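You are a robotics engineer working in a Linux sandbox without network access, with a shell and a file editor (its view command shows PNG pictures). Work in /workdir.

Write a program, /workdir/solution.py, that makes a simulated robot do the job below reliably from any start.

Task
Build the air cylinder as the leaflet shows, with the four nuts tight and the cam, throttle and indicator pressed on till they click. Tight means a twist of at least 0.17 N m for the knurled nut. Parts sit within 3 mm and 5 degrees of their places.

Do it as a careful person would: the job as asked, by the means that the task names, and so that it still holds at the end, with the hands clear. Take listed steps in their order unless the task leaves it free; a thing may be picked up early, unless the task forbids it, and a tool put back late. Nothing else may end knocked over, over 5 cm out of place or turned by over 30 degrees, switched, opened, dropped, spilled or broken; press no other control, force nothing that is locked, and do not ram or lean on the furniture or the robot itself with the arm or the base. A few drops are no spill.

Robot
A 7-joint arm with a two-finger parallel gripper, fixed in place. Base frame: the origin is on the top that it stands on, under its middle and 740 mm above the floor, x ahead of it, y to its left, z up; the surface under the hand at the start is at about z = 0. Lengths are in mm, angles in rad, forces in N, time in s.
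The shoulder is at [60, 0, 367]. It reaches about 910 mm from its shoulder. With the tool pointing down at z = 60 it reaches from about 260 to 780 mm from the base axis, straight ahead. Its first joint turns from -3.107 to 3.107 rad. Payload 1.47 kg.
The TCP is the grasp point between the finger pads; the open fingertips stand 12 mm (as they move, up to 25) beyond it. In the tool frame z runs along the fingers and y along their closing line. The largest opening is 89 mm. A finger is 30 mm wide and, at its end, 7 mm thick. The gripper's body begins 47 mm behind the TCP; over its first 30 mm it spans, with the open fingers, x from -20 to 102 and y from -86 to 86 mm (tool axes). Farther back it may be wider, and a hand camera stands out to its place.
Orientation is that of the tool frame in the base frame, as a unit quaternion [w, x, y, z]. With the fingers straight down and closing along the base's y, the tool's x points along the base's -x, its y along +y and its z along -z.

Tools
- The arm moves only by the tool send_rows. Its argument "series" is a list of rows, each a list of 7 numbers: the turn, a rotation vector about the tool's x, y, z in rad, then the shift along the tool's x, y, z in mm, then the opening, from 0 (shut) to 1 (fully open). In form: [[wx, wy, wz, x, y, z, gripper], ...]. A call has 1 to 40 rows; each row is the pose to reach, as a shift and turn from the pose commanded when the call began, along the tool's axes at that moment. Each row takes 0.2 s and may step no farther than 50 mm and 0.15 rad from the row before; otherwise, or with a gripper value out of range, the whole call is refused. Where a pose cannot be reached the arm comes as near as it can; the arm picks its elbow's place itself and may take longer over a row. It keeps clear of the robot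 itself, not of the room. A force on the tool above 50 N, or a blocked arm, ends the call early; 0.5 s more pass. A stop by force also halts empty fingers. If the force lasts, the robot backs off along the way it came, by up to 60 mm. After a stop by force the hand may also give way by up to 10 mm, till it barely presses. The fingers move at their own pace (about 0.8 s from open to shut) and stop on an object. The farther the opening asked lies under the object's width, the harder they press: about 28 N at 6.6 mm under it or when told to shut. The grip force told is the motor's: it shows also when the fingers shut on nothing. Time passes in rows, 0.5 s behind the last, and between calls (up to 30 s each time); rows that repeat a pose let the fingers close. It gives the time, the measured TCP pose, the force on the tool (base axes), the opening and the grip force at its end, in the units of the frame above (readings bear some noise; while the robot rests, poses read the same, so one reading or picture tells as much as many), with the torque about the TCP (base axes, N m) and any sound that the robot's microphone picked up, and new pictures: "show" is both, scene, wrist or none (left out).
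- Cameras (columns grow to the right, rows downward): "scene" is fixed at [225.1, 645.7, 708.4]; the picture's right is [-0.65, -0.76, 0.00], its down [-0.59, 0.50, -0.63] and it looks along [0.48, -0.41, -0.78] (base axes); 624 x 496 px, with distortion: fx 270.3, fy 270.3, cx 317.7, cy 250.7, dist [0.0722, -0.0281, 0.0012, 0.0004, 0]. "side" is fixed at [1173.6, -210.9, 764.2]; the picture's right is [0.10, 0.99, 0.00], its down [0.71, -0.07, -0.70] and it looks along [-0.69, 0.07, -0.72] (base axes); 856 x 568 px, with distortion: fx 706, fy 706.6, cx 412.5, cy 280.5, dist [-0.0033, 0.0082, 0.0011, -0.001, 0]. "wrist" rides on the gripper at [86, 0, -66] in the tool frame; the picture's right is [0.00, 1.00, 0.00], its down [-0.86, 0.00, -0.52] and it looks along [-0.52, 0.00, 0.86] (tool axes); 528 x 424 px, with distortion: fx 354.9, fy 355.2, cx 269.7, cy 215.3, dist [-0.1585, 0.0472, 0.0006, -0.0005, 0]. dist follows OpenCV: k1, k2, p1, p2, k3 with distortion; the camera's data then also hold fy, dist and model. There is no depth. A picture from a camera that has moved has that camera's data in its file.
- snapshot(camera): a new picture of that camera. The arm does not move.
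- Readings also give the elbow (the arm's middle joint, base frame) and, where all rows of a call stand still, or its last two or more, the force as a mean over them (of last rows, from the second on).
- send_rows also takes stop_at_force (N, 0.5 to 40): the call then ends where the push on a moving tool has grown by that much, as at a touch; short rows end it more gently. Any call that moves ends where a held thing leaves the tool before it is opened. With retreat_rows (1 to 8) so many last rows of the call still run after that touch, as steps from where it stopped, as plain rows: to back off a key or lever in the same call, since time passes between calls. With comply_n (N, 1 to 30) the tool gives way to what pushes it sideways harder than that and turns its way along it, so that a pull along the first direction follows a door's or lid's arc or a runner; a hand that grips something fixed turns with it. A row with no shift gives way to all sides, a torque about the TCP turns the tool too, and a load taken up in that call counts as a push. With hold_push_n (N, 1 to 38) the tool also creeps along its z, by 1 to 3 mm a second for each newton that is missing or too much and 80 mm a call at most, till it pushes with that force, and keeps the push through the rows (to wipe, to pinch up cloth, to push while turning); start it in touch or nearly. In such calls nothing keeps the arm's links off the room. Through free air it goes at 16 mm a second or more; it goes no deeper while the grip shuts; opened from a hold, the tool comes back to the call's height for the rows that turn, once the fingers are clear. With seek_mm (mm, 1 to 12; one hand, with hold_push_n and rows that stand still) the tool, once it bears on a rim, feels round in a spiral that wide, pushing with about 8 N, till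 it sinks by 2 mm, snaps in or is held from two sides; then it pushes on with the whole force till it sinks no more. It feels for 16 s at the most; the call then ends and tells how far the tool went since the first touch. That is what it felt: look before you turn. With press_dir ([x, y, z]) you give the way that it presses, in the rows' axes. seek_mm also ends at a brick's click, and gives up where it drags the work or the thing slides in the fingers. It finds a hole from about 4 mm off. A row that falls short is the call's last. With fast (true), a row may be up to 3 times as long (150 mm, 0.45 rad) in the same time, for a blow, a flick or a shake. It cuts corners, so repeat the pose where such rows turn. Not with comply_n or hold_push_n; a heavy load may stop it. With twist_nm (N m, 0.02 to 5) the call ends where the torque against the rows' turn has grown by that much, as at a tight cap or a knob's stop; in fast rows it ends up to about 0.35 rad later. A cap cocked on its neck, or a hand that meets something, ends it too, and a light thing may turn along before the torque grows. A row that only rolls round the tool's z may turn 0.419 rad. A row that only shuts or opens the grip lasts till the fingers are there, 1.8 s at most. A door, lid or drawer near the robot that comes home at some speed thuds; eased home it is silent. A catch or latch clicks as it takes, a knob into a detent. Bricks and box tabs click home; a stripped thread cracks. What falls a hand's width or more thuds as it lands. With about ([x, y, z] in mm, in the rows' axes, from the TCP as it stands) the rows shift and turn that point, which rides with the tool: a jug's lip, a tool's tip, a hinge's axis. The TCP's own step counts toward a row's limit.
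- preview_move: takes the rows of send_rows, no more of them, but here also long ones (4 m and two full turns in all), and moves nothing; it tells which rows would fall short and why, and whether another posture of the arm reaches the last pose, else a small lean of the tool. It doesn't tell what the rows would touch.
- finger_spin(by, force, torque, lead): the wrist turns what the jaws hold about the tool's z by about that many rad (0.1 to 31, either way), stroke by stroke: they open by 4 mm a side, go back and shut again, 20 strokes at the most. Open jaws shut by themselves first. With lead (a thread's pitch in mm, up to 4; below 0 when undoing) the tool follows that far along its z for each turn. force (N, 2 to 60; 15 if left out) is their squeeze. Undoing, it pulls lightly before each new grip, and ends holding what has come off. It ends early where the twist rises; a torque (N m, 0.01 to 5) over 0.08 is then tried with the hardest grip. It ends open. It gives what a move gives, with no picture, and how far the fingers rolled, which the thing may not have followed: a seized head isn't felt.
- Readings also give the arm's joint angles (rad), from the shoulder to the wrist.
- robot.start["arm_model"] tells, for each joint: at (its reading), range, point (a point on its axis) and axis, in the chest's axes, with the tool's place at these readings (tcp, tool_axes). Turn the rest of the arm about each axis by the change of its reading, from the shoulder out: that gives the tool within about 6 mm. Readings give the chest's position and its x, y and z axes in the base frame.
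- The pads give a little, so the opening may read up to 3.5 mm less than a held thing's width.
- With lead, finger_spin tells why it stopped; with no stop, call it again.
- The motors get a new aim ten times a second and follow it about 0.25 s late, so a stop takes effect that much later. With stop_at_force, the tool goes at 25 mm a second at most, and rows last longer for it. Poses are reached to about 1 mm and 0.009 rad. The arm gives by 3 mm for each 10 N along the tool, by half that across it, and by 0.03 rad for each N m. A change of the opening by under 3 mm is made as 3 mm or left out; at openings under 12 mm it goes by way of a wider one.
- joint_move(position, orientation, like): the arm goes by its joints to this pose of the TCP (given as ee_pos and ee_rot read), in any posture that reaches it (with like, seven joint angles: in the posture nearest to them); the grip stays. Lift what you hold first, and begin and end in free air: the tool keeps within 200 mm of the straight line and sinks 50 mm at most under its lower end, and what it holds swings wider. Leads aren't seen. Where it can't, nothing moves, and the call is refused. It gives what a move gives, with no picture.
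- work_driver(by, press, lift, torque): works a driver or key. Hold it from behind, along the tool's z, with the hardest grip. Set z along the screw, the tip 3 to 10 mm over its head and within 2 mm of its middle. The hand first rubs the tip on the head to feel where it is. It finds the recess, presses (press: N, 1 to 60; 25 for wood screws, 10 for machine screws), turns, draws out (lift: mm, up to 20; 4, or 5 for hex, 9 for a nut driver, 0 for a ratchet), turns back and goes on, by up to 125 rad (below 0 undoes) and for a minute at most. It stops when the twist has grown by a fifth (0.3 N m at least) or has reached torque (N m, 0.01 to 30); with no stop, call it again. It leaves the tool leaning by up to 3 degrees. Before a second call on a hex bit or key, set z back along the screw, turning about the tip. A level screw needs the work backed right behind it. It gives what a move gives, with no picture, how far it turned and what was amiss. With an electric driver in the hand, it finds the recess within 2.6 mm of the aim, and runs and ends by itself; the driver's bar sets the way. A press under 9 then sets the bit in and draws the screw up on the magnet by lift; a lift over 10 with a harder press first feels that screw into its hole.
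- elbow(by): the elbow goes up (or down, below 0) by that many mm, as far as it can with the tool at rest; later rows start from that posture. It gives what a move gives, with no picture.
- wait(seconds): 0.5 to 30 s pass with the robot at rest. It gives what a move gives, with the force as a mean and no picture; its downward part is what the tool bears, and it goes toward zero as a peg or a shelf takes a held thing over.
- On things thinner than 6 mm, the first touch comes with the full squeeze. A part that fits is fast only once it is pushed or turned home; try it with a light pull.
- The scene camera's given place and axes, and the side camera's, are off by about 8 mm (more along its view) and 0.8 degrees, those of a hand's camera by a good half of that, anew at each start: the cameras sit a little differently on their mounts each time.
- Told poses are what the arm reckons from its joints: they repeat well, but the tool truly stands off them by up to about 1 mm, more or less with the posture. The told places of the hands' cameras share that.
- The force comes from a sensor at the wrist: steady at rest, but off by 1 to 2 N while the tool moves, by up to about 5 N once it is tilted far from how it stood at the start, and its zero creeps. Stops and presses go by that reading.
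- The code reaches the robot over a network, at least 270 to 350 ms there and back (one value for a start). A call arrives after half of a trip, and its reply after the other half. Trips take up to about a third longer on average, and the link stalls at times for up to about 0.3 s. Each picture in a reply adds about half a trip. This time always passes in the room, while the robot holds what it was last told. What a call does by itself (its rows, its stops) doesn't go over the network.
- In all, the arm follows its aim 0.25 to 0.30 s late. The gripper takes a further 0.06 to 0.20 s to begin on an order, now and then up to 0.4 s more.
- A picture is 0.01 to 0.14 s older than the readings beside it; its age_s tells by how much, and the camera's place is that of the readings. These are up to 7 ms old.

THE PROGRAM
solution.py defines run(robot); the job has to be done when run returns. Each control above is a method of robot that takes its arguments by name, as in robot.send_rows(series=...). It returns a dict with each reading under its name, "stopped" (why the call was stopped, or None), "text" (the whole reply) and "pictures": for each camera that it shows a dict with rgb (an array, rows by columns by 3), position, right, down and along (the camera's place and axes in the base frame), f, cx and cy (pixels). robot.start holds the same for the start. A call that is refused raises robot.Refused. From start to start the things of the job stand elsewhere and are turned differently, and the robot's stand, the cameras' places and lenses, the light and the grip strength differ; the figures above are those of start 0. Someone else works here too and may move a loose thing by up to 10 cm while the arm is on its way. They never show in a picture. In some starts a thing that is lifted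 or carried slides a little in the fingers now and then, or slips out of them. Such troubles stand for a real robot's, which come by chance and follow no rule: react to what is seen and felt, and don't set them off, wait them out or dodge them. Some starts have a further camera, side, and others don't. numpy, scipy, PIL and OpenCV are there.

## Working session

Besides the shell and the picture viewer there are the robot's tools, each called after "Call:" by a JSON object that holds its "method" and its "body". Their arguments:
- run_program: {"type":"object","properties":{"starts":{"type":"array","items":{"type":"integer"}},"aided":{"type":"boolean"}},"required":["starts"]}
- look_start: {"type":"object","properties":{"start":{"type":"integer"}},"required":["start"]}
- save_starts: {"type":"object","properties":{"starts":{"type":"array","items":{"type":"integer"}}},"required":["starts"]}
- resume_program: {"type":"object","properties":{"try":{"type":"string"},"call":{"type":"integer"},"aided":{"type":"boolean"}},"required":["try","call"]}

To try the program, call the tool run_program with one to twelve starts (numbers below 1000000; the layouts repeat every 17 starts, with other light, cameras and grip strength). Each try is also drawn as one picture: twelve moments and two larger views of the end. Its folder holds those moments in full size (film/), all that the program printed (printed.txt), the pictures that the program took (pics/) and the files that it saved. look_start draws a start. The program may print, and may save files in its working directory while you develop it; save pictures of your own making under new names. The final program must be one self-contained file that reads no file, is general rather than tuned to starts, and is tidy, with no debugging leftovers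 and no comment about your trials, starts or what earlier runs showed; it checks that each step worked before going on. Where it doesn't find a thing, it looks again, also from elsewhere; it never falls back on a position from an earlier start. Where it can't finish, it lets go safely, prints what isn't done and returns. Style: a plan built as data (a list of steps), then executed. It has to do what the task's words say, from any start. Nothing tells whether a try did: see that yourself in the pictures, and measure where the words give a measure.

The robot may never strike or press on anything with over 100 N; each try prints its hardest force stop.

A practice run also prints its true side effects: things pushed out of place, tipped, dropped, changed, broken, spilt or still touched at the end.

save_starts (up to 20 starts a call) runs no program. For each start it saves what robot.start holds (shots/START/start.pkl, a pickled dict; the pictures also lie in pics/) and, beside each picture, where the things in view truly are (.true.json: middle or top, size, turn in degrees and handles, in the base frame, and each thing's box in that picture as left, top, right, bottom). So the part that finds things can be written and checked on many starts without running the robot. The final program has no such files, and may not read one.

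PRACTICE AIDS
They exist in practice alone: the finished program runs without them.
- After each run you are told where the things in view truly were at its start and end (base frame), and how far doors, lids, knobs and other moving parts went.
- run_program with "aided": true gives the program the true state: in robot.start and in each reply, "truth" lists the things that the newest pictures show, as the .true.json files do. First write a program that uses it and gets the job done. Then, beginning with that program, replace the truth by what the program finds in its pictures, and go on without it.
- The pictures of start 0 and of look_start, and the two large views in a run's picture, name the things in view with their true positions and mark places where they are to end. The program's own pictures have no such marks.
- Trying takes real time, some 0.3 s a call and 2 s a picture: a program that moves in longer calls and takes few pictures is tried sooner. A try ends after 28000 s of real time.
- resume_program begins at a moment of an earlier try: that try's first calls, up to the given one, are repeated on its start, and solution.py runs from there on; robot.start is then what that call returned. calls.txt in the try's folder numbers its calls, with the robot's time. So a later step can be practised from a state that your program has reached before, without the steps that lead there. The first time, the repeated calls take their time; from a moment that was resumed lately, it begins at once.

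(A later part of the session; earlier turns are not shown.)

View /workdir/v/a.png

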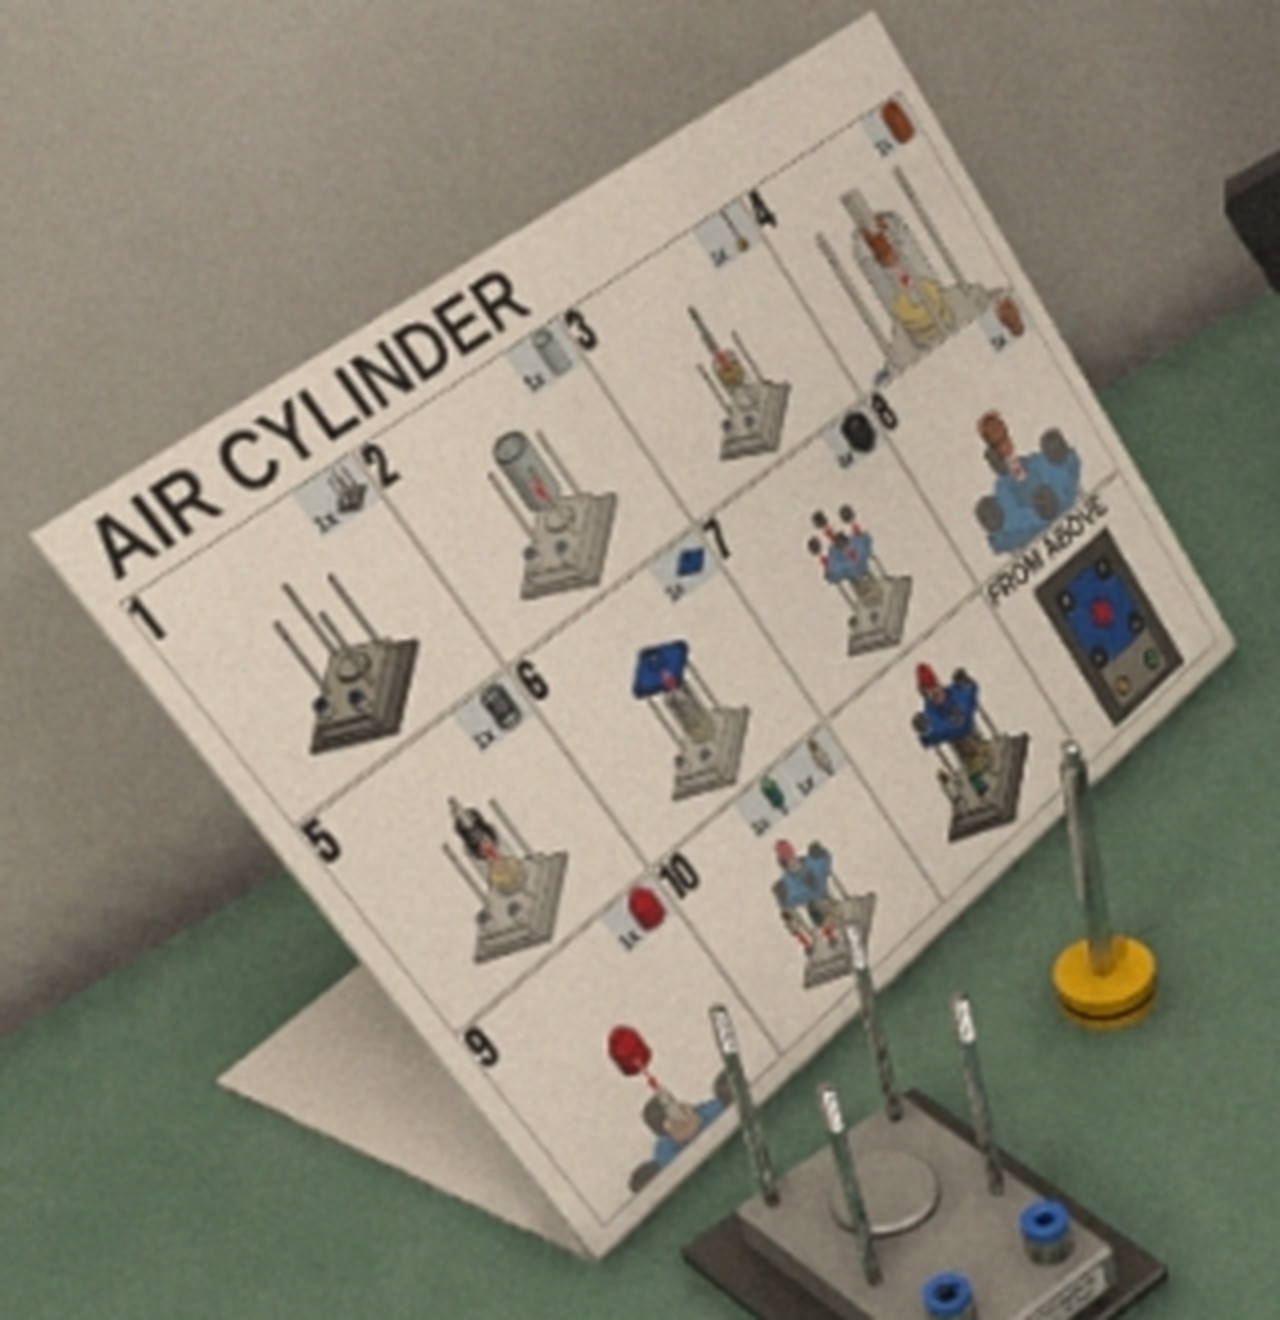

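View /workdir/v/b.png

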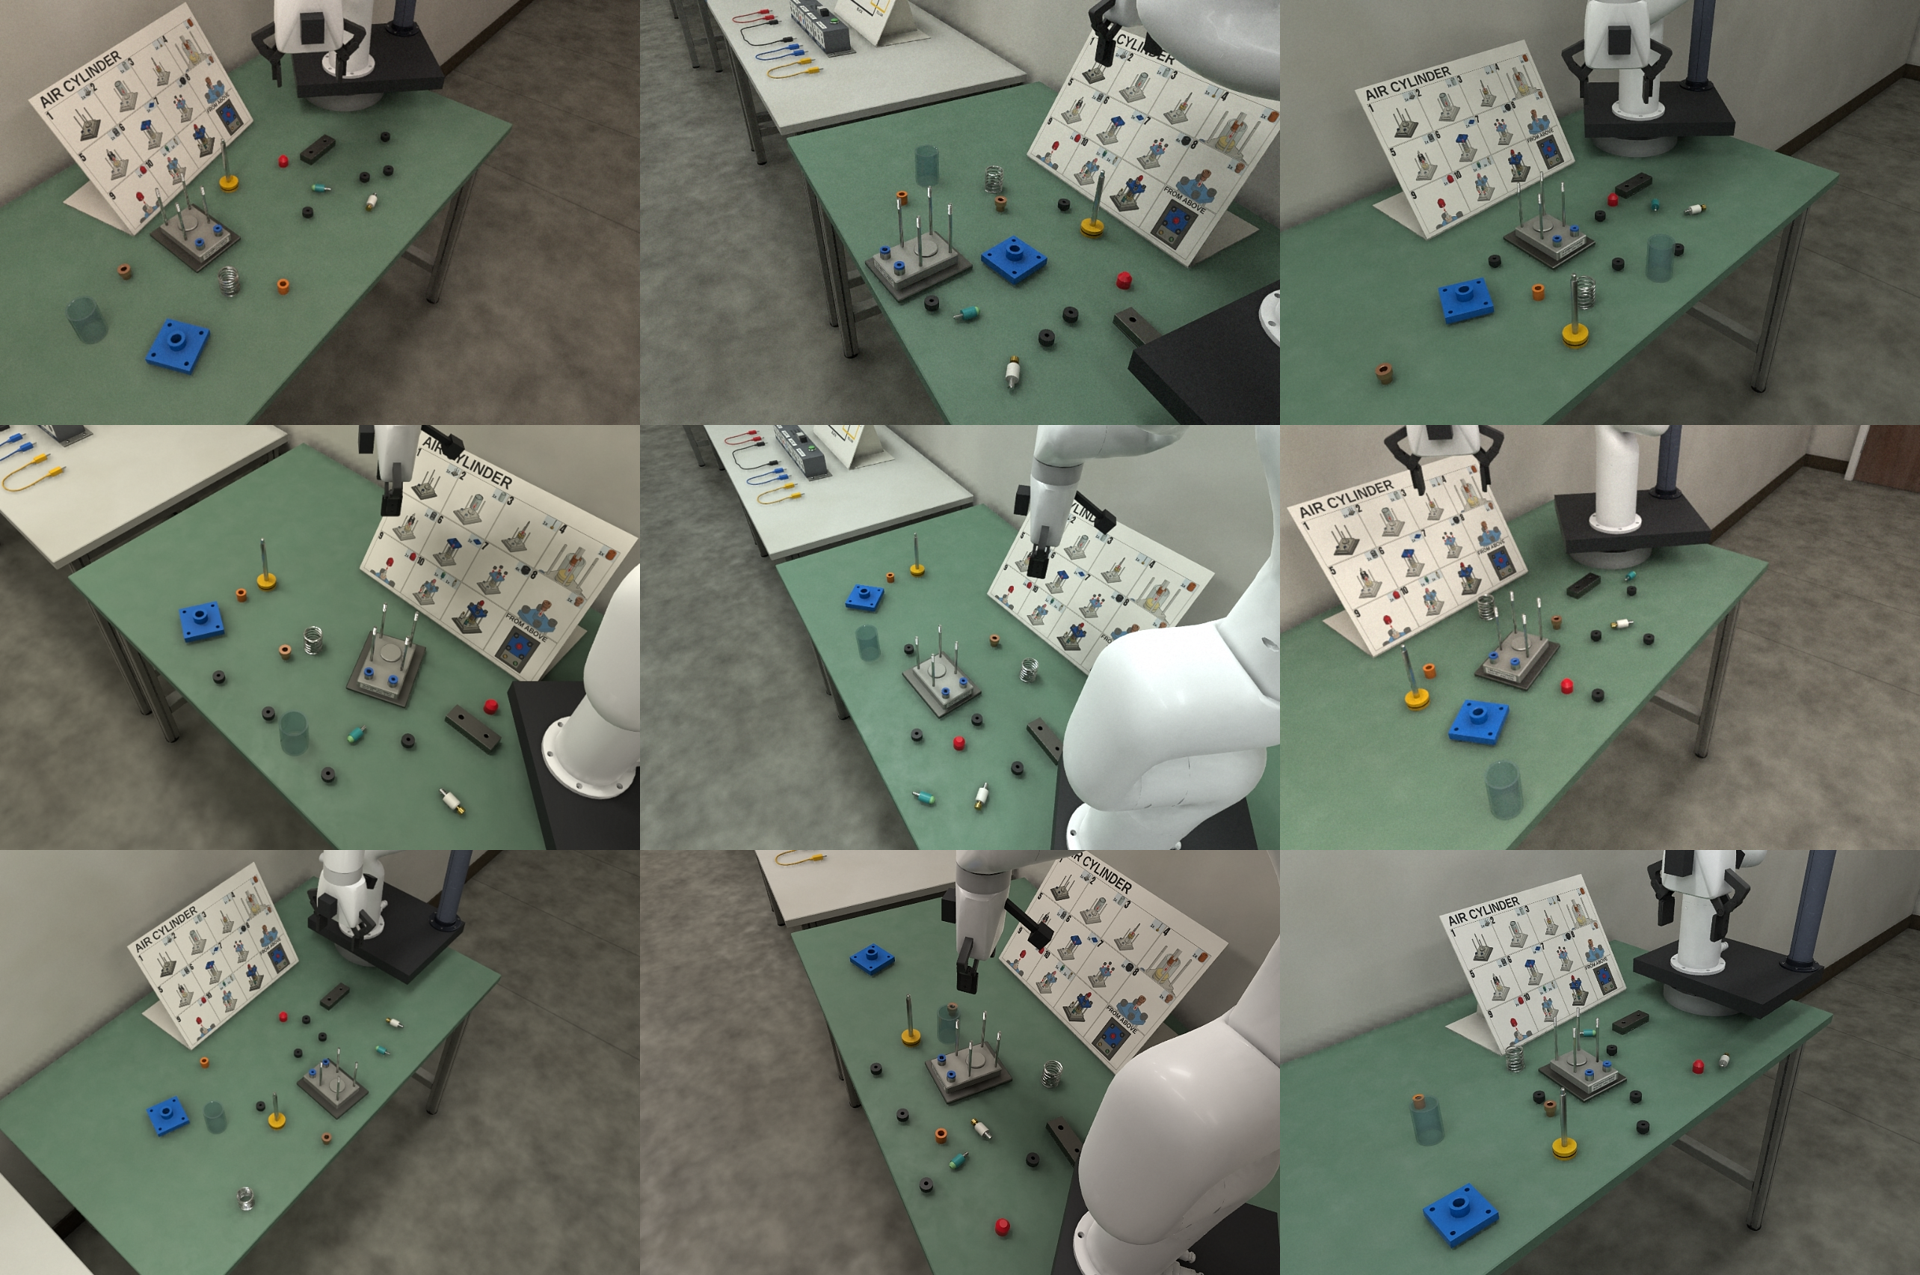

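View /workdir/v/c.png

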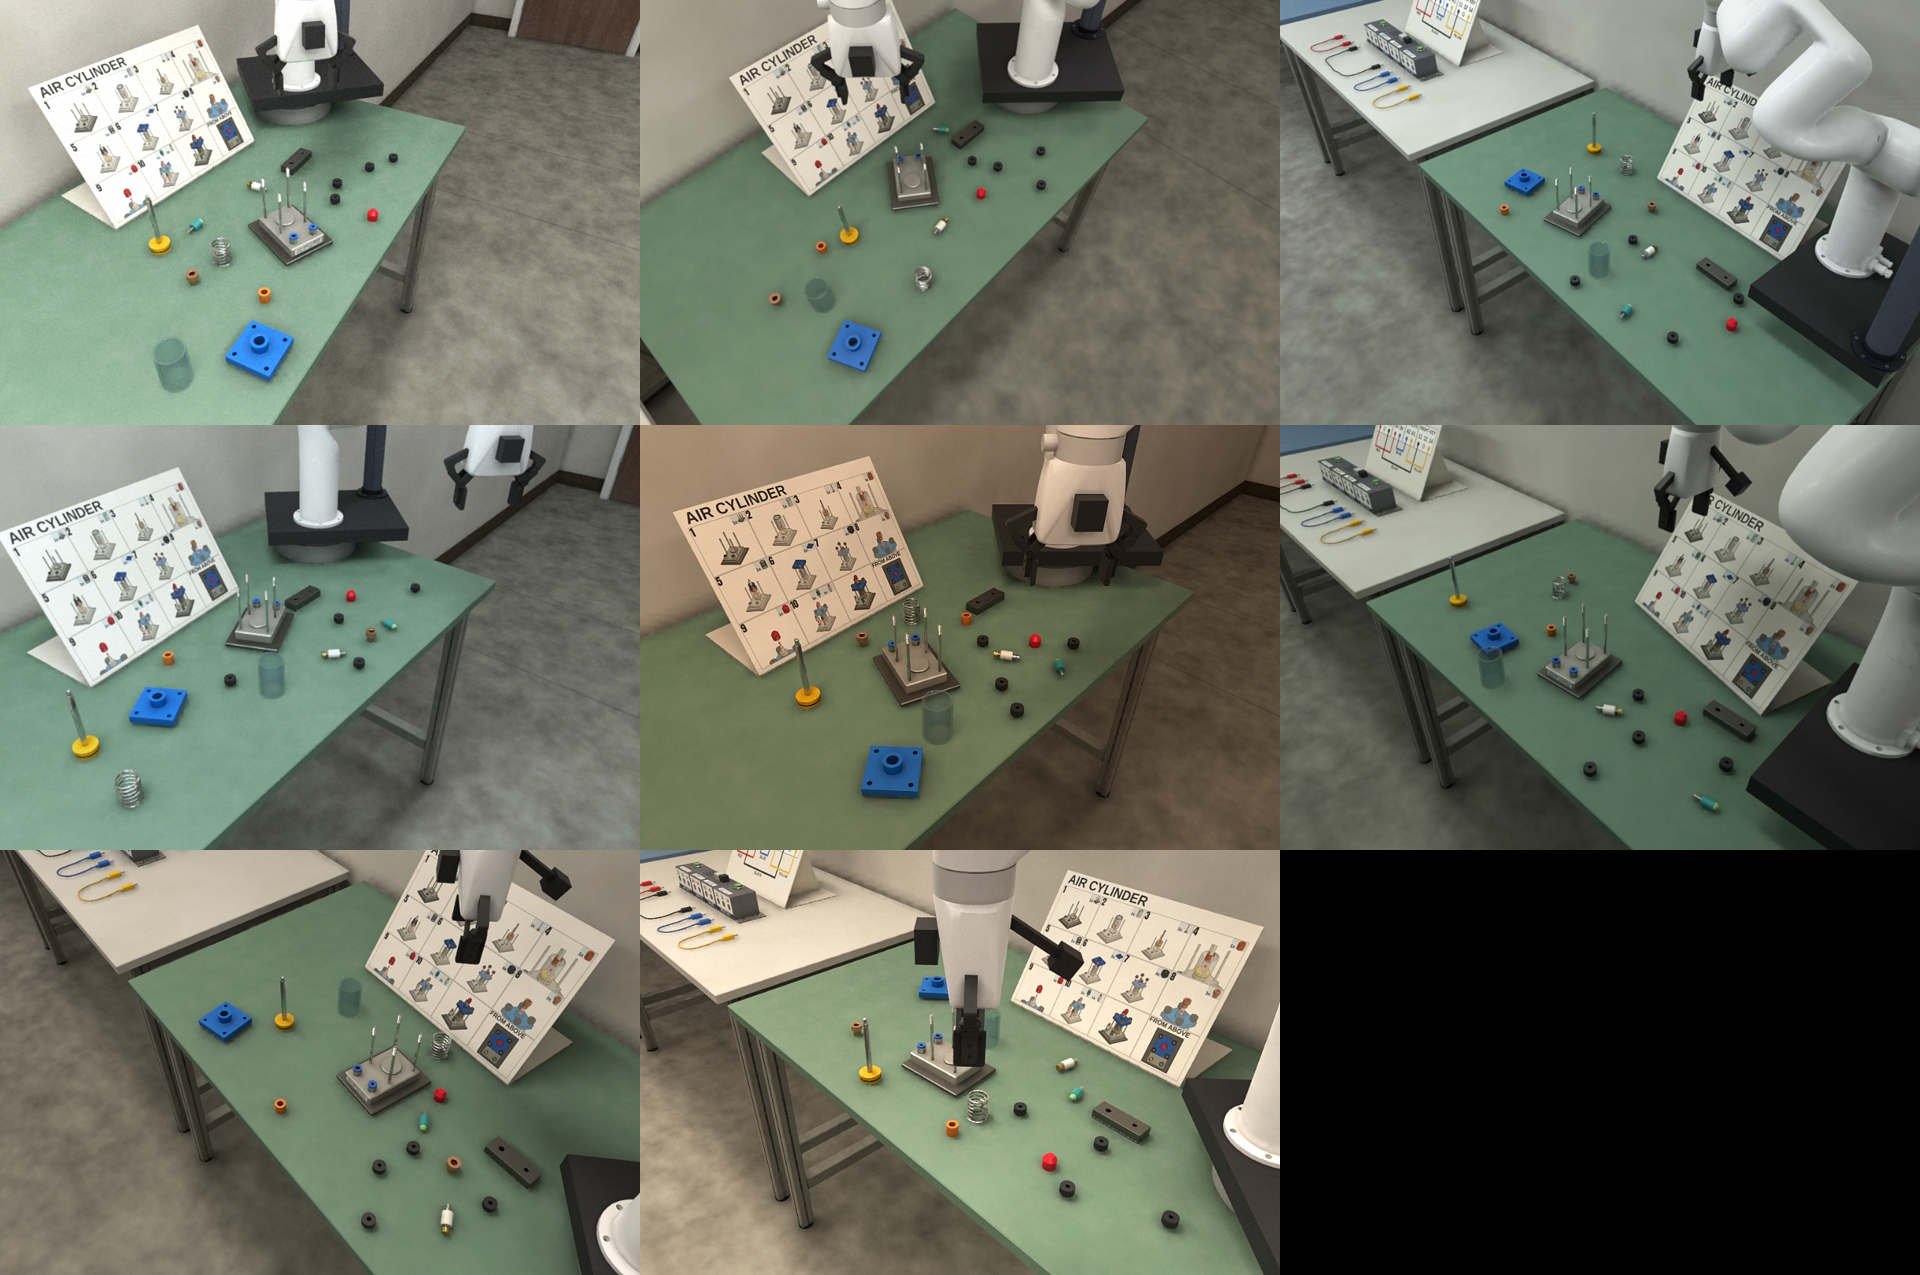

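```bash
cd /workdir; cat > tab.py <<'E'
import json,pickle,numpy as np,glob
def truth(i):
    T={}
    for c in ['side','scene','wrist']:
        try: d=json.load(open(f'shots/{i}/pics/000_{c}.true.json'))
        except FileNotFoundError: continue
        for t in d['things']:
            T[(t['name'],tuple(t['centre']))]=t
    return list(T.values())
if __name__=='__main__':
  for i in range(17):
    d=pickle.load(open(f'shots/{i}/start.pkl','rb'))
    print('---',i,d['ee_pos'],d['ee_rot'],d['chest position'],d['joint angles'])
    print('; '.join(f"{t['name'].split()[-1]} {t['centre'][0]:.0f},{t['centre'][1]:.0f},{t['centre'][2]:.0f} y{t['yaw']:.0f}"+(f" t{t['tilt']}" if t['tilt'] else '') for t in truth(i)))
    w=d['pictures']['wrist']; print(w['f'],w['cx'],w['cy'],w['dist'], d['pictures']['scene']['position'], d['pictures']['side']['position'])
E
python3 tab.py; python3 - <<'E'
import sys; sys.path.insert(0,'/workdir')
from tab import truth
import os; os.chdir('/workdir')
S={}
for i in range(17):
    for t in truth(i): S.setdefault(t['name'],set()).add(tuple(t['size']))
print(S)
E
```

```text
--- 0 [443.4, -133.7, 317.2] [0.0, -0.002, 1.0, 0.0] [0.0, -0.0, 367.0] [-1.862, -0.885, 1.206, 2.217, 0.822, 1.41, 2.135]
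base 489,-360,63 y133; barrel 678,-519,35 y-114; piston 350,-295,64 y-42; sleeve 628,-200,10 y-99; spring 615,-293,22 y-82; cap 726,-375,18 y68; bush 568,-479,12 y-132; nut 453,-139,9 y-21; nut 231,64,9 y-161; nut 347,47,9 y-86; nut 363,-8,9 y138; cam 291,-176,12 y5; throttle 434,-5,9 y-28 t90; indicator 384,-103,8 y-105 t90; holder 258,-95,9 y135; leaflet 246,-436,133 y145
354.9 269.7 215.3 [-0.1585  0.0472  0.0006 -0.0005  0.    ] [225.1 645.7 708.4] [1173.6 -210.9  764.2]
--- 1 [462.2, -22.6, 309.0] [0.0, 0.0, 1.0, -0.002] [-0.1, -0.1, 367.1] [1.485, 1.068, -1.941, 2.224, 0.955, 1.529, 2.32]
base 484,331,63 y-173; barrel 709,207,35 y38; piston 426,22,64 y56; sleeve 663,282,10 y-167; spring 623,104,22 y78; cap 418,190,18 y-77; bush 557,130,12 y-129; nut 258,239,9 y65; nut 391,352,9 y-97; nut 278,183,9 y89; nut 505,24,9 y126; cam 298,63,12 y79; throttle 232,312,9 y-39 t90; indicator 351,315,8 y-95 t90; leaflet 495,-135,133 y-176; holder 200,115,9 y180
354.9 269.7 215.3 [-0.1585  0.0472  0.0006 -0.0005  0.    ] [221.  493.4 708.5] [-140.1  592.7  607.9]
--- 2 [455.9, -82.2, 294.4] [0.001, -0.001, 1.0, 0.0] [-0.0, -0.0, 367.0] [-1.756, -0.949, 1.246, 2.257, 0.899, 1.401, 2.222]
base 455,-203,63 y135; barrel 555,-7,35 y-27; piston 709,-154,64 y179; sleeve 609,-215,10 y23; spring 625,-139,22 y-163; cap 626,-332,18 y110; bush 779,-419,12 y-120; nut 523,-297,9 y-180; nut 538,-78,9 y170; nut 498,34,9 y-13; nut 381,-104,9 y69; cam 319,-75,12 y86; throttle 360,90,9 y111 t90; indicator 341,12,8 y174 t90; holder 258,-25,9 y135; leaflet 223,-365,133 y138
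354.9 269.7 215.3 [-0.1585  0.0472  0.0006 -0.0005  0.    ] [ 401.2 -494.2  707.9] [1331.2 -140.8  626.8]
--- 3 [329.0, -404.0, 261.4] [0.0, 0.0, 1.0, 0.0] [0.0, 0.0, 367.0] [-0.927, 0.126, -0.059, 2.087, 0.009, 0.93, 2.152]
base 321,-223,63 y158; barrel 486,-72,35 y53; piston 553,-436,64 y-69; sleeve 602,-398,10 y4; spring 456,-273,22 y143; cap 674,-328,18 y17; bush 508,-251,12 y-154; nut 626,-198,9 y26; nut 298,-72,9 y-40; nut 532,-123,9 y-6; nut 431,-12,9 y65; cam 148,-138,12 y-153; throttle 241,29,9 y129 t90; indicator 381,-87,8 y43 t90; leaflet 144,-395,133 y134; holder 187,-95,9 y135
354.9 269.7 215.3 [-0.1585  0.0472  0.0006 -0.0005  0.    ] [399.8 491.7 550.1] [449.3 368.3 843.2]
--- 4 [232.2, -398.9, 283.0] [0.0, -0.001, 1.0, 0.0] [-0.1, -0.1, 367.1] [-1.199, -0.065, 0.035, 2.246, 0.003, 0.96, 1.976]
base 385,-284,63 y-130; barrel 563,-327,35 y155; piston 549,-638,64 y-68; sleeve 608,-587,10 y171; spring 209,-353,22 y102; cap 642,-492,18 y3; bush 297,-427,12 y-119; nut 292,-211,9 y-139; nut 395,-148,9 y-79; nut 479,-354,9 y128; nut 200,-130,9 y171; cam 314,-153,12 y128; throttle 252,-65,9 y83 t90; indicator 349,-38,8 y174 t90; leaflet 122,-542,133 y142; holder 152,-201,9 y135
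354.9 269.7 215.3 [-0.1585  0.0472  0.0006 -0.0005  0.    ] [ 402.6 -644.6  707.9] [232.7 256.9 729. ]
--- 5 [383.1, -329.1, 335.0] [0.0, 0.0, 1.0, 0.0] [-0.0, 0.1, 367.0] [-0.819, -0.033, 0.023, 2.054, 0.002, 1.119, 2.346]
base 428,-255,63 y59; barrel 740,-285,35 y150; piston 513,-432,64 y-30; sleeve 443,-418,10 y-43; spring 263,-315,22 y-167; cap 584,-324,18 y72; bush 330,-173,12 y-53; nut 228,8,9 y-65; nut 382,-99,9 y-127; nut 409,2,9 y124; nut 552,-124,9 y-78; cam 519,-174,12 y-167; throttle 348,-38,9 y-82 t90; indicator 162,18,8 y136 t90; leaflet 164,-440,133 y132; holder 187,-95,9 y135
354.9 269.7 215.3 [-0.1585  0.0472  0.0006 -0.0005  0.    ] [ 224.2 -494.7  548.6] [1160.3 -231.4  608.2]
--- 6 [346.3, 139.8, 336.5] [0.0, 0.0, 1.0, 0.0] [-0.1, 0.0, 367.0] [1.077, -0.621, -0.527, 2.492, -0.316, 1.22, -2.393]
base 483,248,63 y-6; barrel 736,109,35 y-53; piston 641,211,64 y-49; sleeve 636,-38,10 y-152; spring 826,294,22 y-164; cap 798,11,18 y-20; bush 604,329,12 y-104; nut 637,155,9 y172; nut 382,131,9 y121; nut 365,62,9 y160; nut 462,119,9 y-36; cam 396,8,12 y-116; throttle 220,245,9 y-82 t90; indicator 314,275,8 y-82 t90; holder 250,65,9 y180; leaflet 419,-196,133 y-179
354.9 269.7 215.3 [-0.1585  0.0472  0.0006 -0.0005  0.    ] [ 54.  494.3 708.7] [1119.3  711.  1171.1]
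--- 7 [368.7, -310.0, 249.9] [0.0, -0.001, 1.0, 0.0] [-0.1, -0.1, 366.8] [-0.78, -0.005, -0.009, 2.285, 0.0, 0.864, 2.353]
base 367,-292,63 y135; barrel 437,-371,35 y53; piston 505,-332,64 y54; sleeve 363,-133,10 y149; spring 211,-329,22 y172; cap 692,-533,18 y157; bush 452,-436,12 y-91; nut 535,-230,9 y-53; nut 443,-149,9 y-7; nut 201,-144,9 y-2; nut 353,-38,9 y-168; cam 217,-15,12 y176; throttle 300,-172,9 y-31 t90; indicator 318,-102,8 y63 t90; holder 152,-201,9 y135; leaflet 188,-594,133 y140
354.9 269.7 215.3 [-0.1585  0.0472  0.0006 -0.0005  0.    ] [ 223.6 -642.9  549.7] [202.2 295.9 749.8]
--- 8 [411.1, 212.3, 334.6] [0.0, 0.0, 1.0, 0.0] [0.1, -0.1, 367.1] [0.935, -0.215, -0.367, 2.231, -0.086, 1.114, -2.527]
base 472,34,63 y176; barrel 777,-19,35 y66; piston 645,170,64 y124; sleeve 745,-107,10 y0; spring 542,-85,22 y-154; cap 842,169,18 y-93; bush 594,79,12 y74; nut 516,226,9 y23; nut 370,18,9 y-151; nut 459,160,9 y7; nut 583,36,9 y34; cam 296,182,12 y138; throttle 240,205,9 y-158 t90; indicator 354,-72,8 y137 t90; holder 250,-35,9 y180
354.9 269.7 215.3 [-0.1585  0.0472  0.0006 -0.0005  0.    ] [402.9 643.7 548.7] [1103.1  694.2  618.9]
--- 9 [456.3, -77.5, 279.0] [0.001, 0.0, 1.0, 0.0] [0.0, -0.0, 367.2] [-1.747, -0.951, 1.281, 2.283, 0.923, 1.367, 2.229]
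base 536,-134,63 y111; barrel 799,-368,35 y-81; piston 507,-382,64 y-151; sleeve 685,-214,10 y-27; spring 571,-272,22 y-28; cap 790,-241,18 y-42; bush 613,-328,12 y-43; nut 407,5,9 y154; nut 460,-17,9 y-77; nut 365,97,9 y-133; nut 343,166,9 y-113; cam 531,41,12 y-118; throttle 370,-168,9 y-133 t90; indicator 467,-313,8 y134 t90; holder 293,-60,9 y135; leaflet 223,-363,133 y129
354.9 269.7 215.3 [-0.1585  0.0472  0.0006 -0.0005  0.    ] [ 56.6 646.  709.4] [1246.  -283.9  653.5]
--- 10 [407.6, -344.1, 356.3] [0.0, 0.0, 1.0, 0.0] [0.1, 0.0, 367.1] [-0.73, 0.047, -0.052, 1.901, 0.003, 1.194, 2.36]
base 332,-304,63 y-82; barrel 624,-478,35 y108; piston 477,-439,64 y14; sleeve 505,-495,10 y58; spring 588,-277,22 y-48; cap 718,-406,18 y-110; bush 623,-571,12 y-14; nut 274,-160,9 y-128; nut 294,-99,9 y118; nut 351,-2,9 y-102; nut 248,11,9 y84; cam 370,-144,12 y-158; throttle 456,-240,9 y144 t90; indicator 168,-234,8 y81 t90; leaflet 148,-464,133 y135; holder 187,-166,9 y135
354.9 269.7 215.3 [-0.1585  0.0472  0.0006 -0.0005  0.    ] [ 224.1 -494.5  548.7] [ 982.6 -231.9  882.2]
--- 11 [462.8, -6.1, 320.4] [0.001, -0.001, 1.0, 0.001] [0.1, 0.0, 367.0] [1.513, 1.082, -1.969, 2.203, 0.953, 1.569, 2.351]
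base 612,263,63 y15; barrel 430,352,35 y-56; piston 799,51,64 y176; sleeve 734,400,10 y-141; spring 667,47,22 y100; cap 797,294,18 y15; bush 503,114,12 y-27; nut 434,418,9 y-166; nut 448,231,9 y38; nut 191,367,9 y89; nut 171,187,9 y134; cam 137,251,12 y-47; throttle 396,228,9 y-85 t90; indicator 300,392,8 y-73 t90; leaflet 377,-84,133 y179; holder 250,165,9 y180
354.9 269.7 215.3 [-0.1585  0.0472  0.0006 -0.0005  0.    ] [402.5 643.  709.1] [-248.8  951.5  924.2]
--- 12 [474.5, 245.0, 300.9] [0.0, 0.0, 1.0, 0.0] [0.1, -0.2, 367.2] [0.218, 0.068, 0.323, 2.042, -0.026, 1.035, -2.588]
base 405,-158,63 y-108; barrel 596,-143,35 y-56; piston 716,-440,64 y129; sleeve 497,-337,10 y-116; spring 814,-355,22 y-56; cap 632,-338,18 y168; bush 458,65,12 y28; nut 573,-218,9 y27; nut 386,9,9 y157; nut 272,207,9 y-147; nut 544,25,9 y-114; cam 296,50,12 y33; throttle 507,-18,9 y-88 t90; indicator 412,111,8 y39 t90
354.9 269.7 215.3 [-0.1585  0.0472  0.0006 -0.0005  0.    ] [ 53.1 640.9 552.4] [1347.8 -151.2  647.7]
--- 13 [525.9, -93.8, 261.2] [0.001, -0.001, 1.0, 0.0] [-0.1, 0.0, 367.1] [1.129, 0.853, -1.602, 2.059, 0.906, 1.278, 2.299]
base 420,-308,63 y-64; barrel 562,-266,35 y-62; piston 488,-481,64 y76; sleeve 258,-210,10 y-120; spring 247,-321,22 y-148; cap 642,-328,18 y-3; bush 333,-411,12 y-12; nut 459,-158,9 y-33; nut 522,-139,9 y157; nut 335,-182,9 y23; nut 343,-10,9 y-52; cam 334,-82,12 y26; throttle 377,-140,9 y-105 t90; indicator 412,-49,8 y-178 t90; holder 187,-166,9 y135
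354.9 269.7 215.3 [-0.1585  0.0472  0.0006 -0.0005  0.    ] [ 399.7 -642.9  708.9] [1099.  -251.9  572.9]
--- 14 [462.2, -21.1, 302.9] [-0.001, 0.0, 1.0, 0.002] [0.0, -0.0, 367.1] [1.494, 1.052, -1.927, 2.234, 0.956, 1.508, 2.327]
base 538,158,63 y-173; barrel 631,305,35 y-65; piston 908,207,64 y-17; sleeve 666,124,10 y28; spring 774,7,22 y-22; cap 726,233,18 y-96; bush 795,-55,12 y-24; nut 199,152,9 y-141; nut 403,136,9 y105; nut 335,213,9 y-40; nut 346,319,9 y62; cam 313,124,12 y-156; throttle 417,202,9 y-147 t90; indicator 183,231,8 y-167 t90; leaflet 395,-141,133 y165; holder 250,65,9 y180
354.9 269.7 215.3 [-0.1585  0.0472  0.0006 -0.0005  0.    ] [ 53.5 642.6 710. ] [  7.5 664.7 660.9]
--- 15 [325.8, -304.5, 346.8] [0.0, 0.0, 1.0, 0.0] [0.1, -0.0, 366.9] [-0.93, -0.23, 0.07, 2.227, 0.017, 1.145, 2.272]
base 404,-318,63 y130; barrel 484,-502,35 y12; piston 611,-440,64 y48; sleeve 583,-226,10 y25; spring 300,-402,22 y135; cap 729,-423,18 y-34; bush 286,-144,12 y18; nut 232,-83,9 y-141; nut 416,-32,9 y112; nut 350,-170,9 y-22; nut 404,-127,9 y-70; cam 301,-290,12 y10; throttle 298,-52,9 y82 t90; indicator 331,-231,8 y85 t90; leaflet 247,-556,133 y133; holder 187,-166,9 y135
354.9 269.7 215.3 [-0.1585  0.0472  0.0006 -0.0005  0.    ] [ 401.3 -642.9  548.9] [459.1 337.1 779.9]
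--- 16 [471.4, 75.6, 303.7] [0.001, 0.0, 1.0, 0.0] [0.0, -0.1, 366.8] [1.723, -0.812, -1.274, 2.208, -0.796, 1.328, -2.332]
base 512,-274,63 y50; barrel 439,-372,35 y-135; piston 652,-240,64 y-157; sleeve 496,-99,10 y135; spring 457,-143,22 y-25; cap 552,-581,18 y-3; bush 703,-389,12 y68; nut 196,71,9 y27; nut 264,-74,9 y43; nut 328,22,9 y-112; nut 385,-153,9 y179; cam 347,-32,12 y-43; throttle 290,-293,9 y37 t90; indicator 283,-205,8 y55 t90; holder 223,-131,9 y135
354.9 269.7 215.3 [-0.1585  0.0472  0.0006 -0.0005  0.    ] [ 58.4 646.6 711.3] [463.2 601.3 629.1]
{'cylinder base': {(110.0, 140.0, 126.0)}, 'cylinder barrel': {(47.0, 47.0, 70.0)}, 'piston': {(39.0, 39.0, 128.0)}, 'stop sleeve': {(20.0, 19.0, 20.0)}, 'return spring': {(36.0, 36.0, 43.0)}, 'front cap': {(76.0, 76.0, 35.0)}, 'guide bush': {(22.0, 21.0, 24.0)}, 'knurled nut': {(22.0, 22.0, 17.0)}, 'trip cam': {(22.0, 22.0, 23.0)}, 'air throttle': {(17.0, 17.0, 48.0)}, 'pressure indicator': {(16.0, 16.0, 41.0)}, 'fitting holder': {(90.0, 32.0, 18.0)}, 'leaflet': {(420.0, 193.0, 265.0)}}
```

Call:
{"method": "look_start", "body": {"start": 3}}

```text
t: 0.0
ee_pos: [329.0, -404.0, 261.4]
ee_rot: [0.0, 0.0, 1.0, 0.0]
force: [0.0, 0.0, 0.0]
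moment: [0.0, 0.0, 0.0]
finger_gap: 88.8
grasp_force: 0.1
joint angles: [-0.927, 0.126, -0.059, 2.087, 0.009, 0.93, 2.152]
elbow: [111.0, -73.0, 650.8]
chest position: [0.0, 0.0, 367.0]
chest axes: [[1.0, 0.0, 0.0], [0.0, 1.0, 0.0], [0.0, 0.0, 1.0]]
pictures: runs/002_start3/pics/000_scene.png, runs/002_start3/pics/000_wrist.png, runs/002_start3/pics/000_side.png
```

```bash
cd /workdir; python3 - <<'E'
import pickle,numpy as np
for i in range(17):
    d=pickle.load(open(f'shots/{i}/start.pkl','rb'))
    a=d['arm_model']; P=np.array(a['point'])
    print(i,P[0],np.round(np.linalg.norm(np.diff(P,axis=0),axis=1),1),np.round(np.linalg.norm(P[-1]-a['tcp']),1), np.round(np.array(a['tcp'])+d['chest position']-np.array(d['ee_pos']),1), d['finger_gap'])
from PIL import Image
W=Image.new('RGB',(4*528,3*424))
for k in range(12): W.paste(Image.open(f'shots/{k}/pics/000_wrist.png'),((k%4)*528,(k//4)*424))
W.save('v/b.png')
W=Image.new('RGB',(3*624,3*496))
for k in range(9): W.paste(Image.open(f'shots/{k}/pics/000_scene.png'),((k%3)*624,(k//3)*496))
W.save('v/c.png')
E
```

```text
0 [60.  0.  0.] [  0.  293.   52.5 351.2   0.  123.3] 149.8 [ 0.  -0.3  0. ] 88.8
1 [60.  0.  0.] [  0.  293.   52.5 351.1   0.  123.2] 149.8 [ 0.  -0.2  0.1] 88.8
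2 [60.  0.  0.] [  0.  293.   52.5 351.2   0.  123.2] 149.8 [ 0.  -0.4  0.1] 88.7
3 [60.  0.  0.] [  0.  293.   52.4 351.2   0.  123.2] 149.8 [0.  0.1 0.2] 88.8
4 [60.  0.  0.] [  0.  293.   52.5 351.2   0.  123.3] 149.8 [ 0. -0.  0.] 88.8
5 [60.  0.  0.] [  0.  293.1  52.4 351.2   0.  123.2] 149.8 [-0.3  0.   0.1] 88.9
6 [60.  0.  0.] [  0.  293.   52.4 351.2   0.  123.1] 149.8 [-0.3  0.1  0.1] 88.8
7 [60.  0.  0.] [  0.  293.   52.5 351.2   0.  123.2] 149.8 [-0.3 -0.2 -0.2] 88.8
8 [60.  0.  0.] [  0.  293.   52.5 351.2   0.  123.2] 149.8 [0.1 0.  0.3] 88.9
9 [60.  0.  0.] [  0.  293.   52.6 351.1   0.  123.3] 149.8 [ 0.1 -0.3  0.2] 88.9
10 [60.  0.  0.] [  0.  293.   52.5 351.2   0.  123.3] 149.8 [ 0.1 -0.1  0.1] 88.8
11 [60.  0.  0.] [  0.  293.   52.5 351.1   0.  123.2] 149.8 [ 0.1 -0.1  0. ] 89.0
12 [60.  0.  0.] [  0.  293.   52.5 351.1   0.  123.2] 149.8 [ 0.2 -0.4  0.1] 88.8
13 [60.  0.  0.] [  0.  293.   52.5 351.2   0.  123.2] 149.8 [ 0.  -0.4  0.2] 88.8
14 [60.  0.  0.] [  0.  293.   52.5 351.2   0.  123.2] 149.8 [0.  0.  0.2] 88.7
15 [60.  0.  0.] [  0.  293.1  52.6 351.1   0.  123.3] 149.7 [ 0.   0.  -0.2] 88.8
16 [60.  0.  0.] [  0.  293.   52.5 351.1   0.  123.3] 149.8 [ 0.  -0.6 -0.2] 88.9
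```

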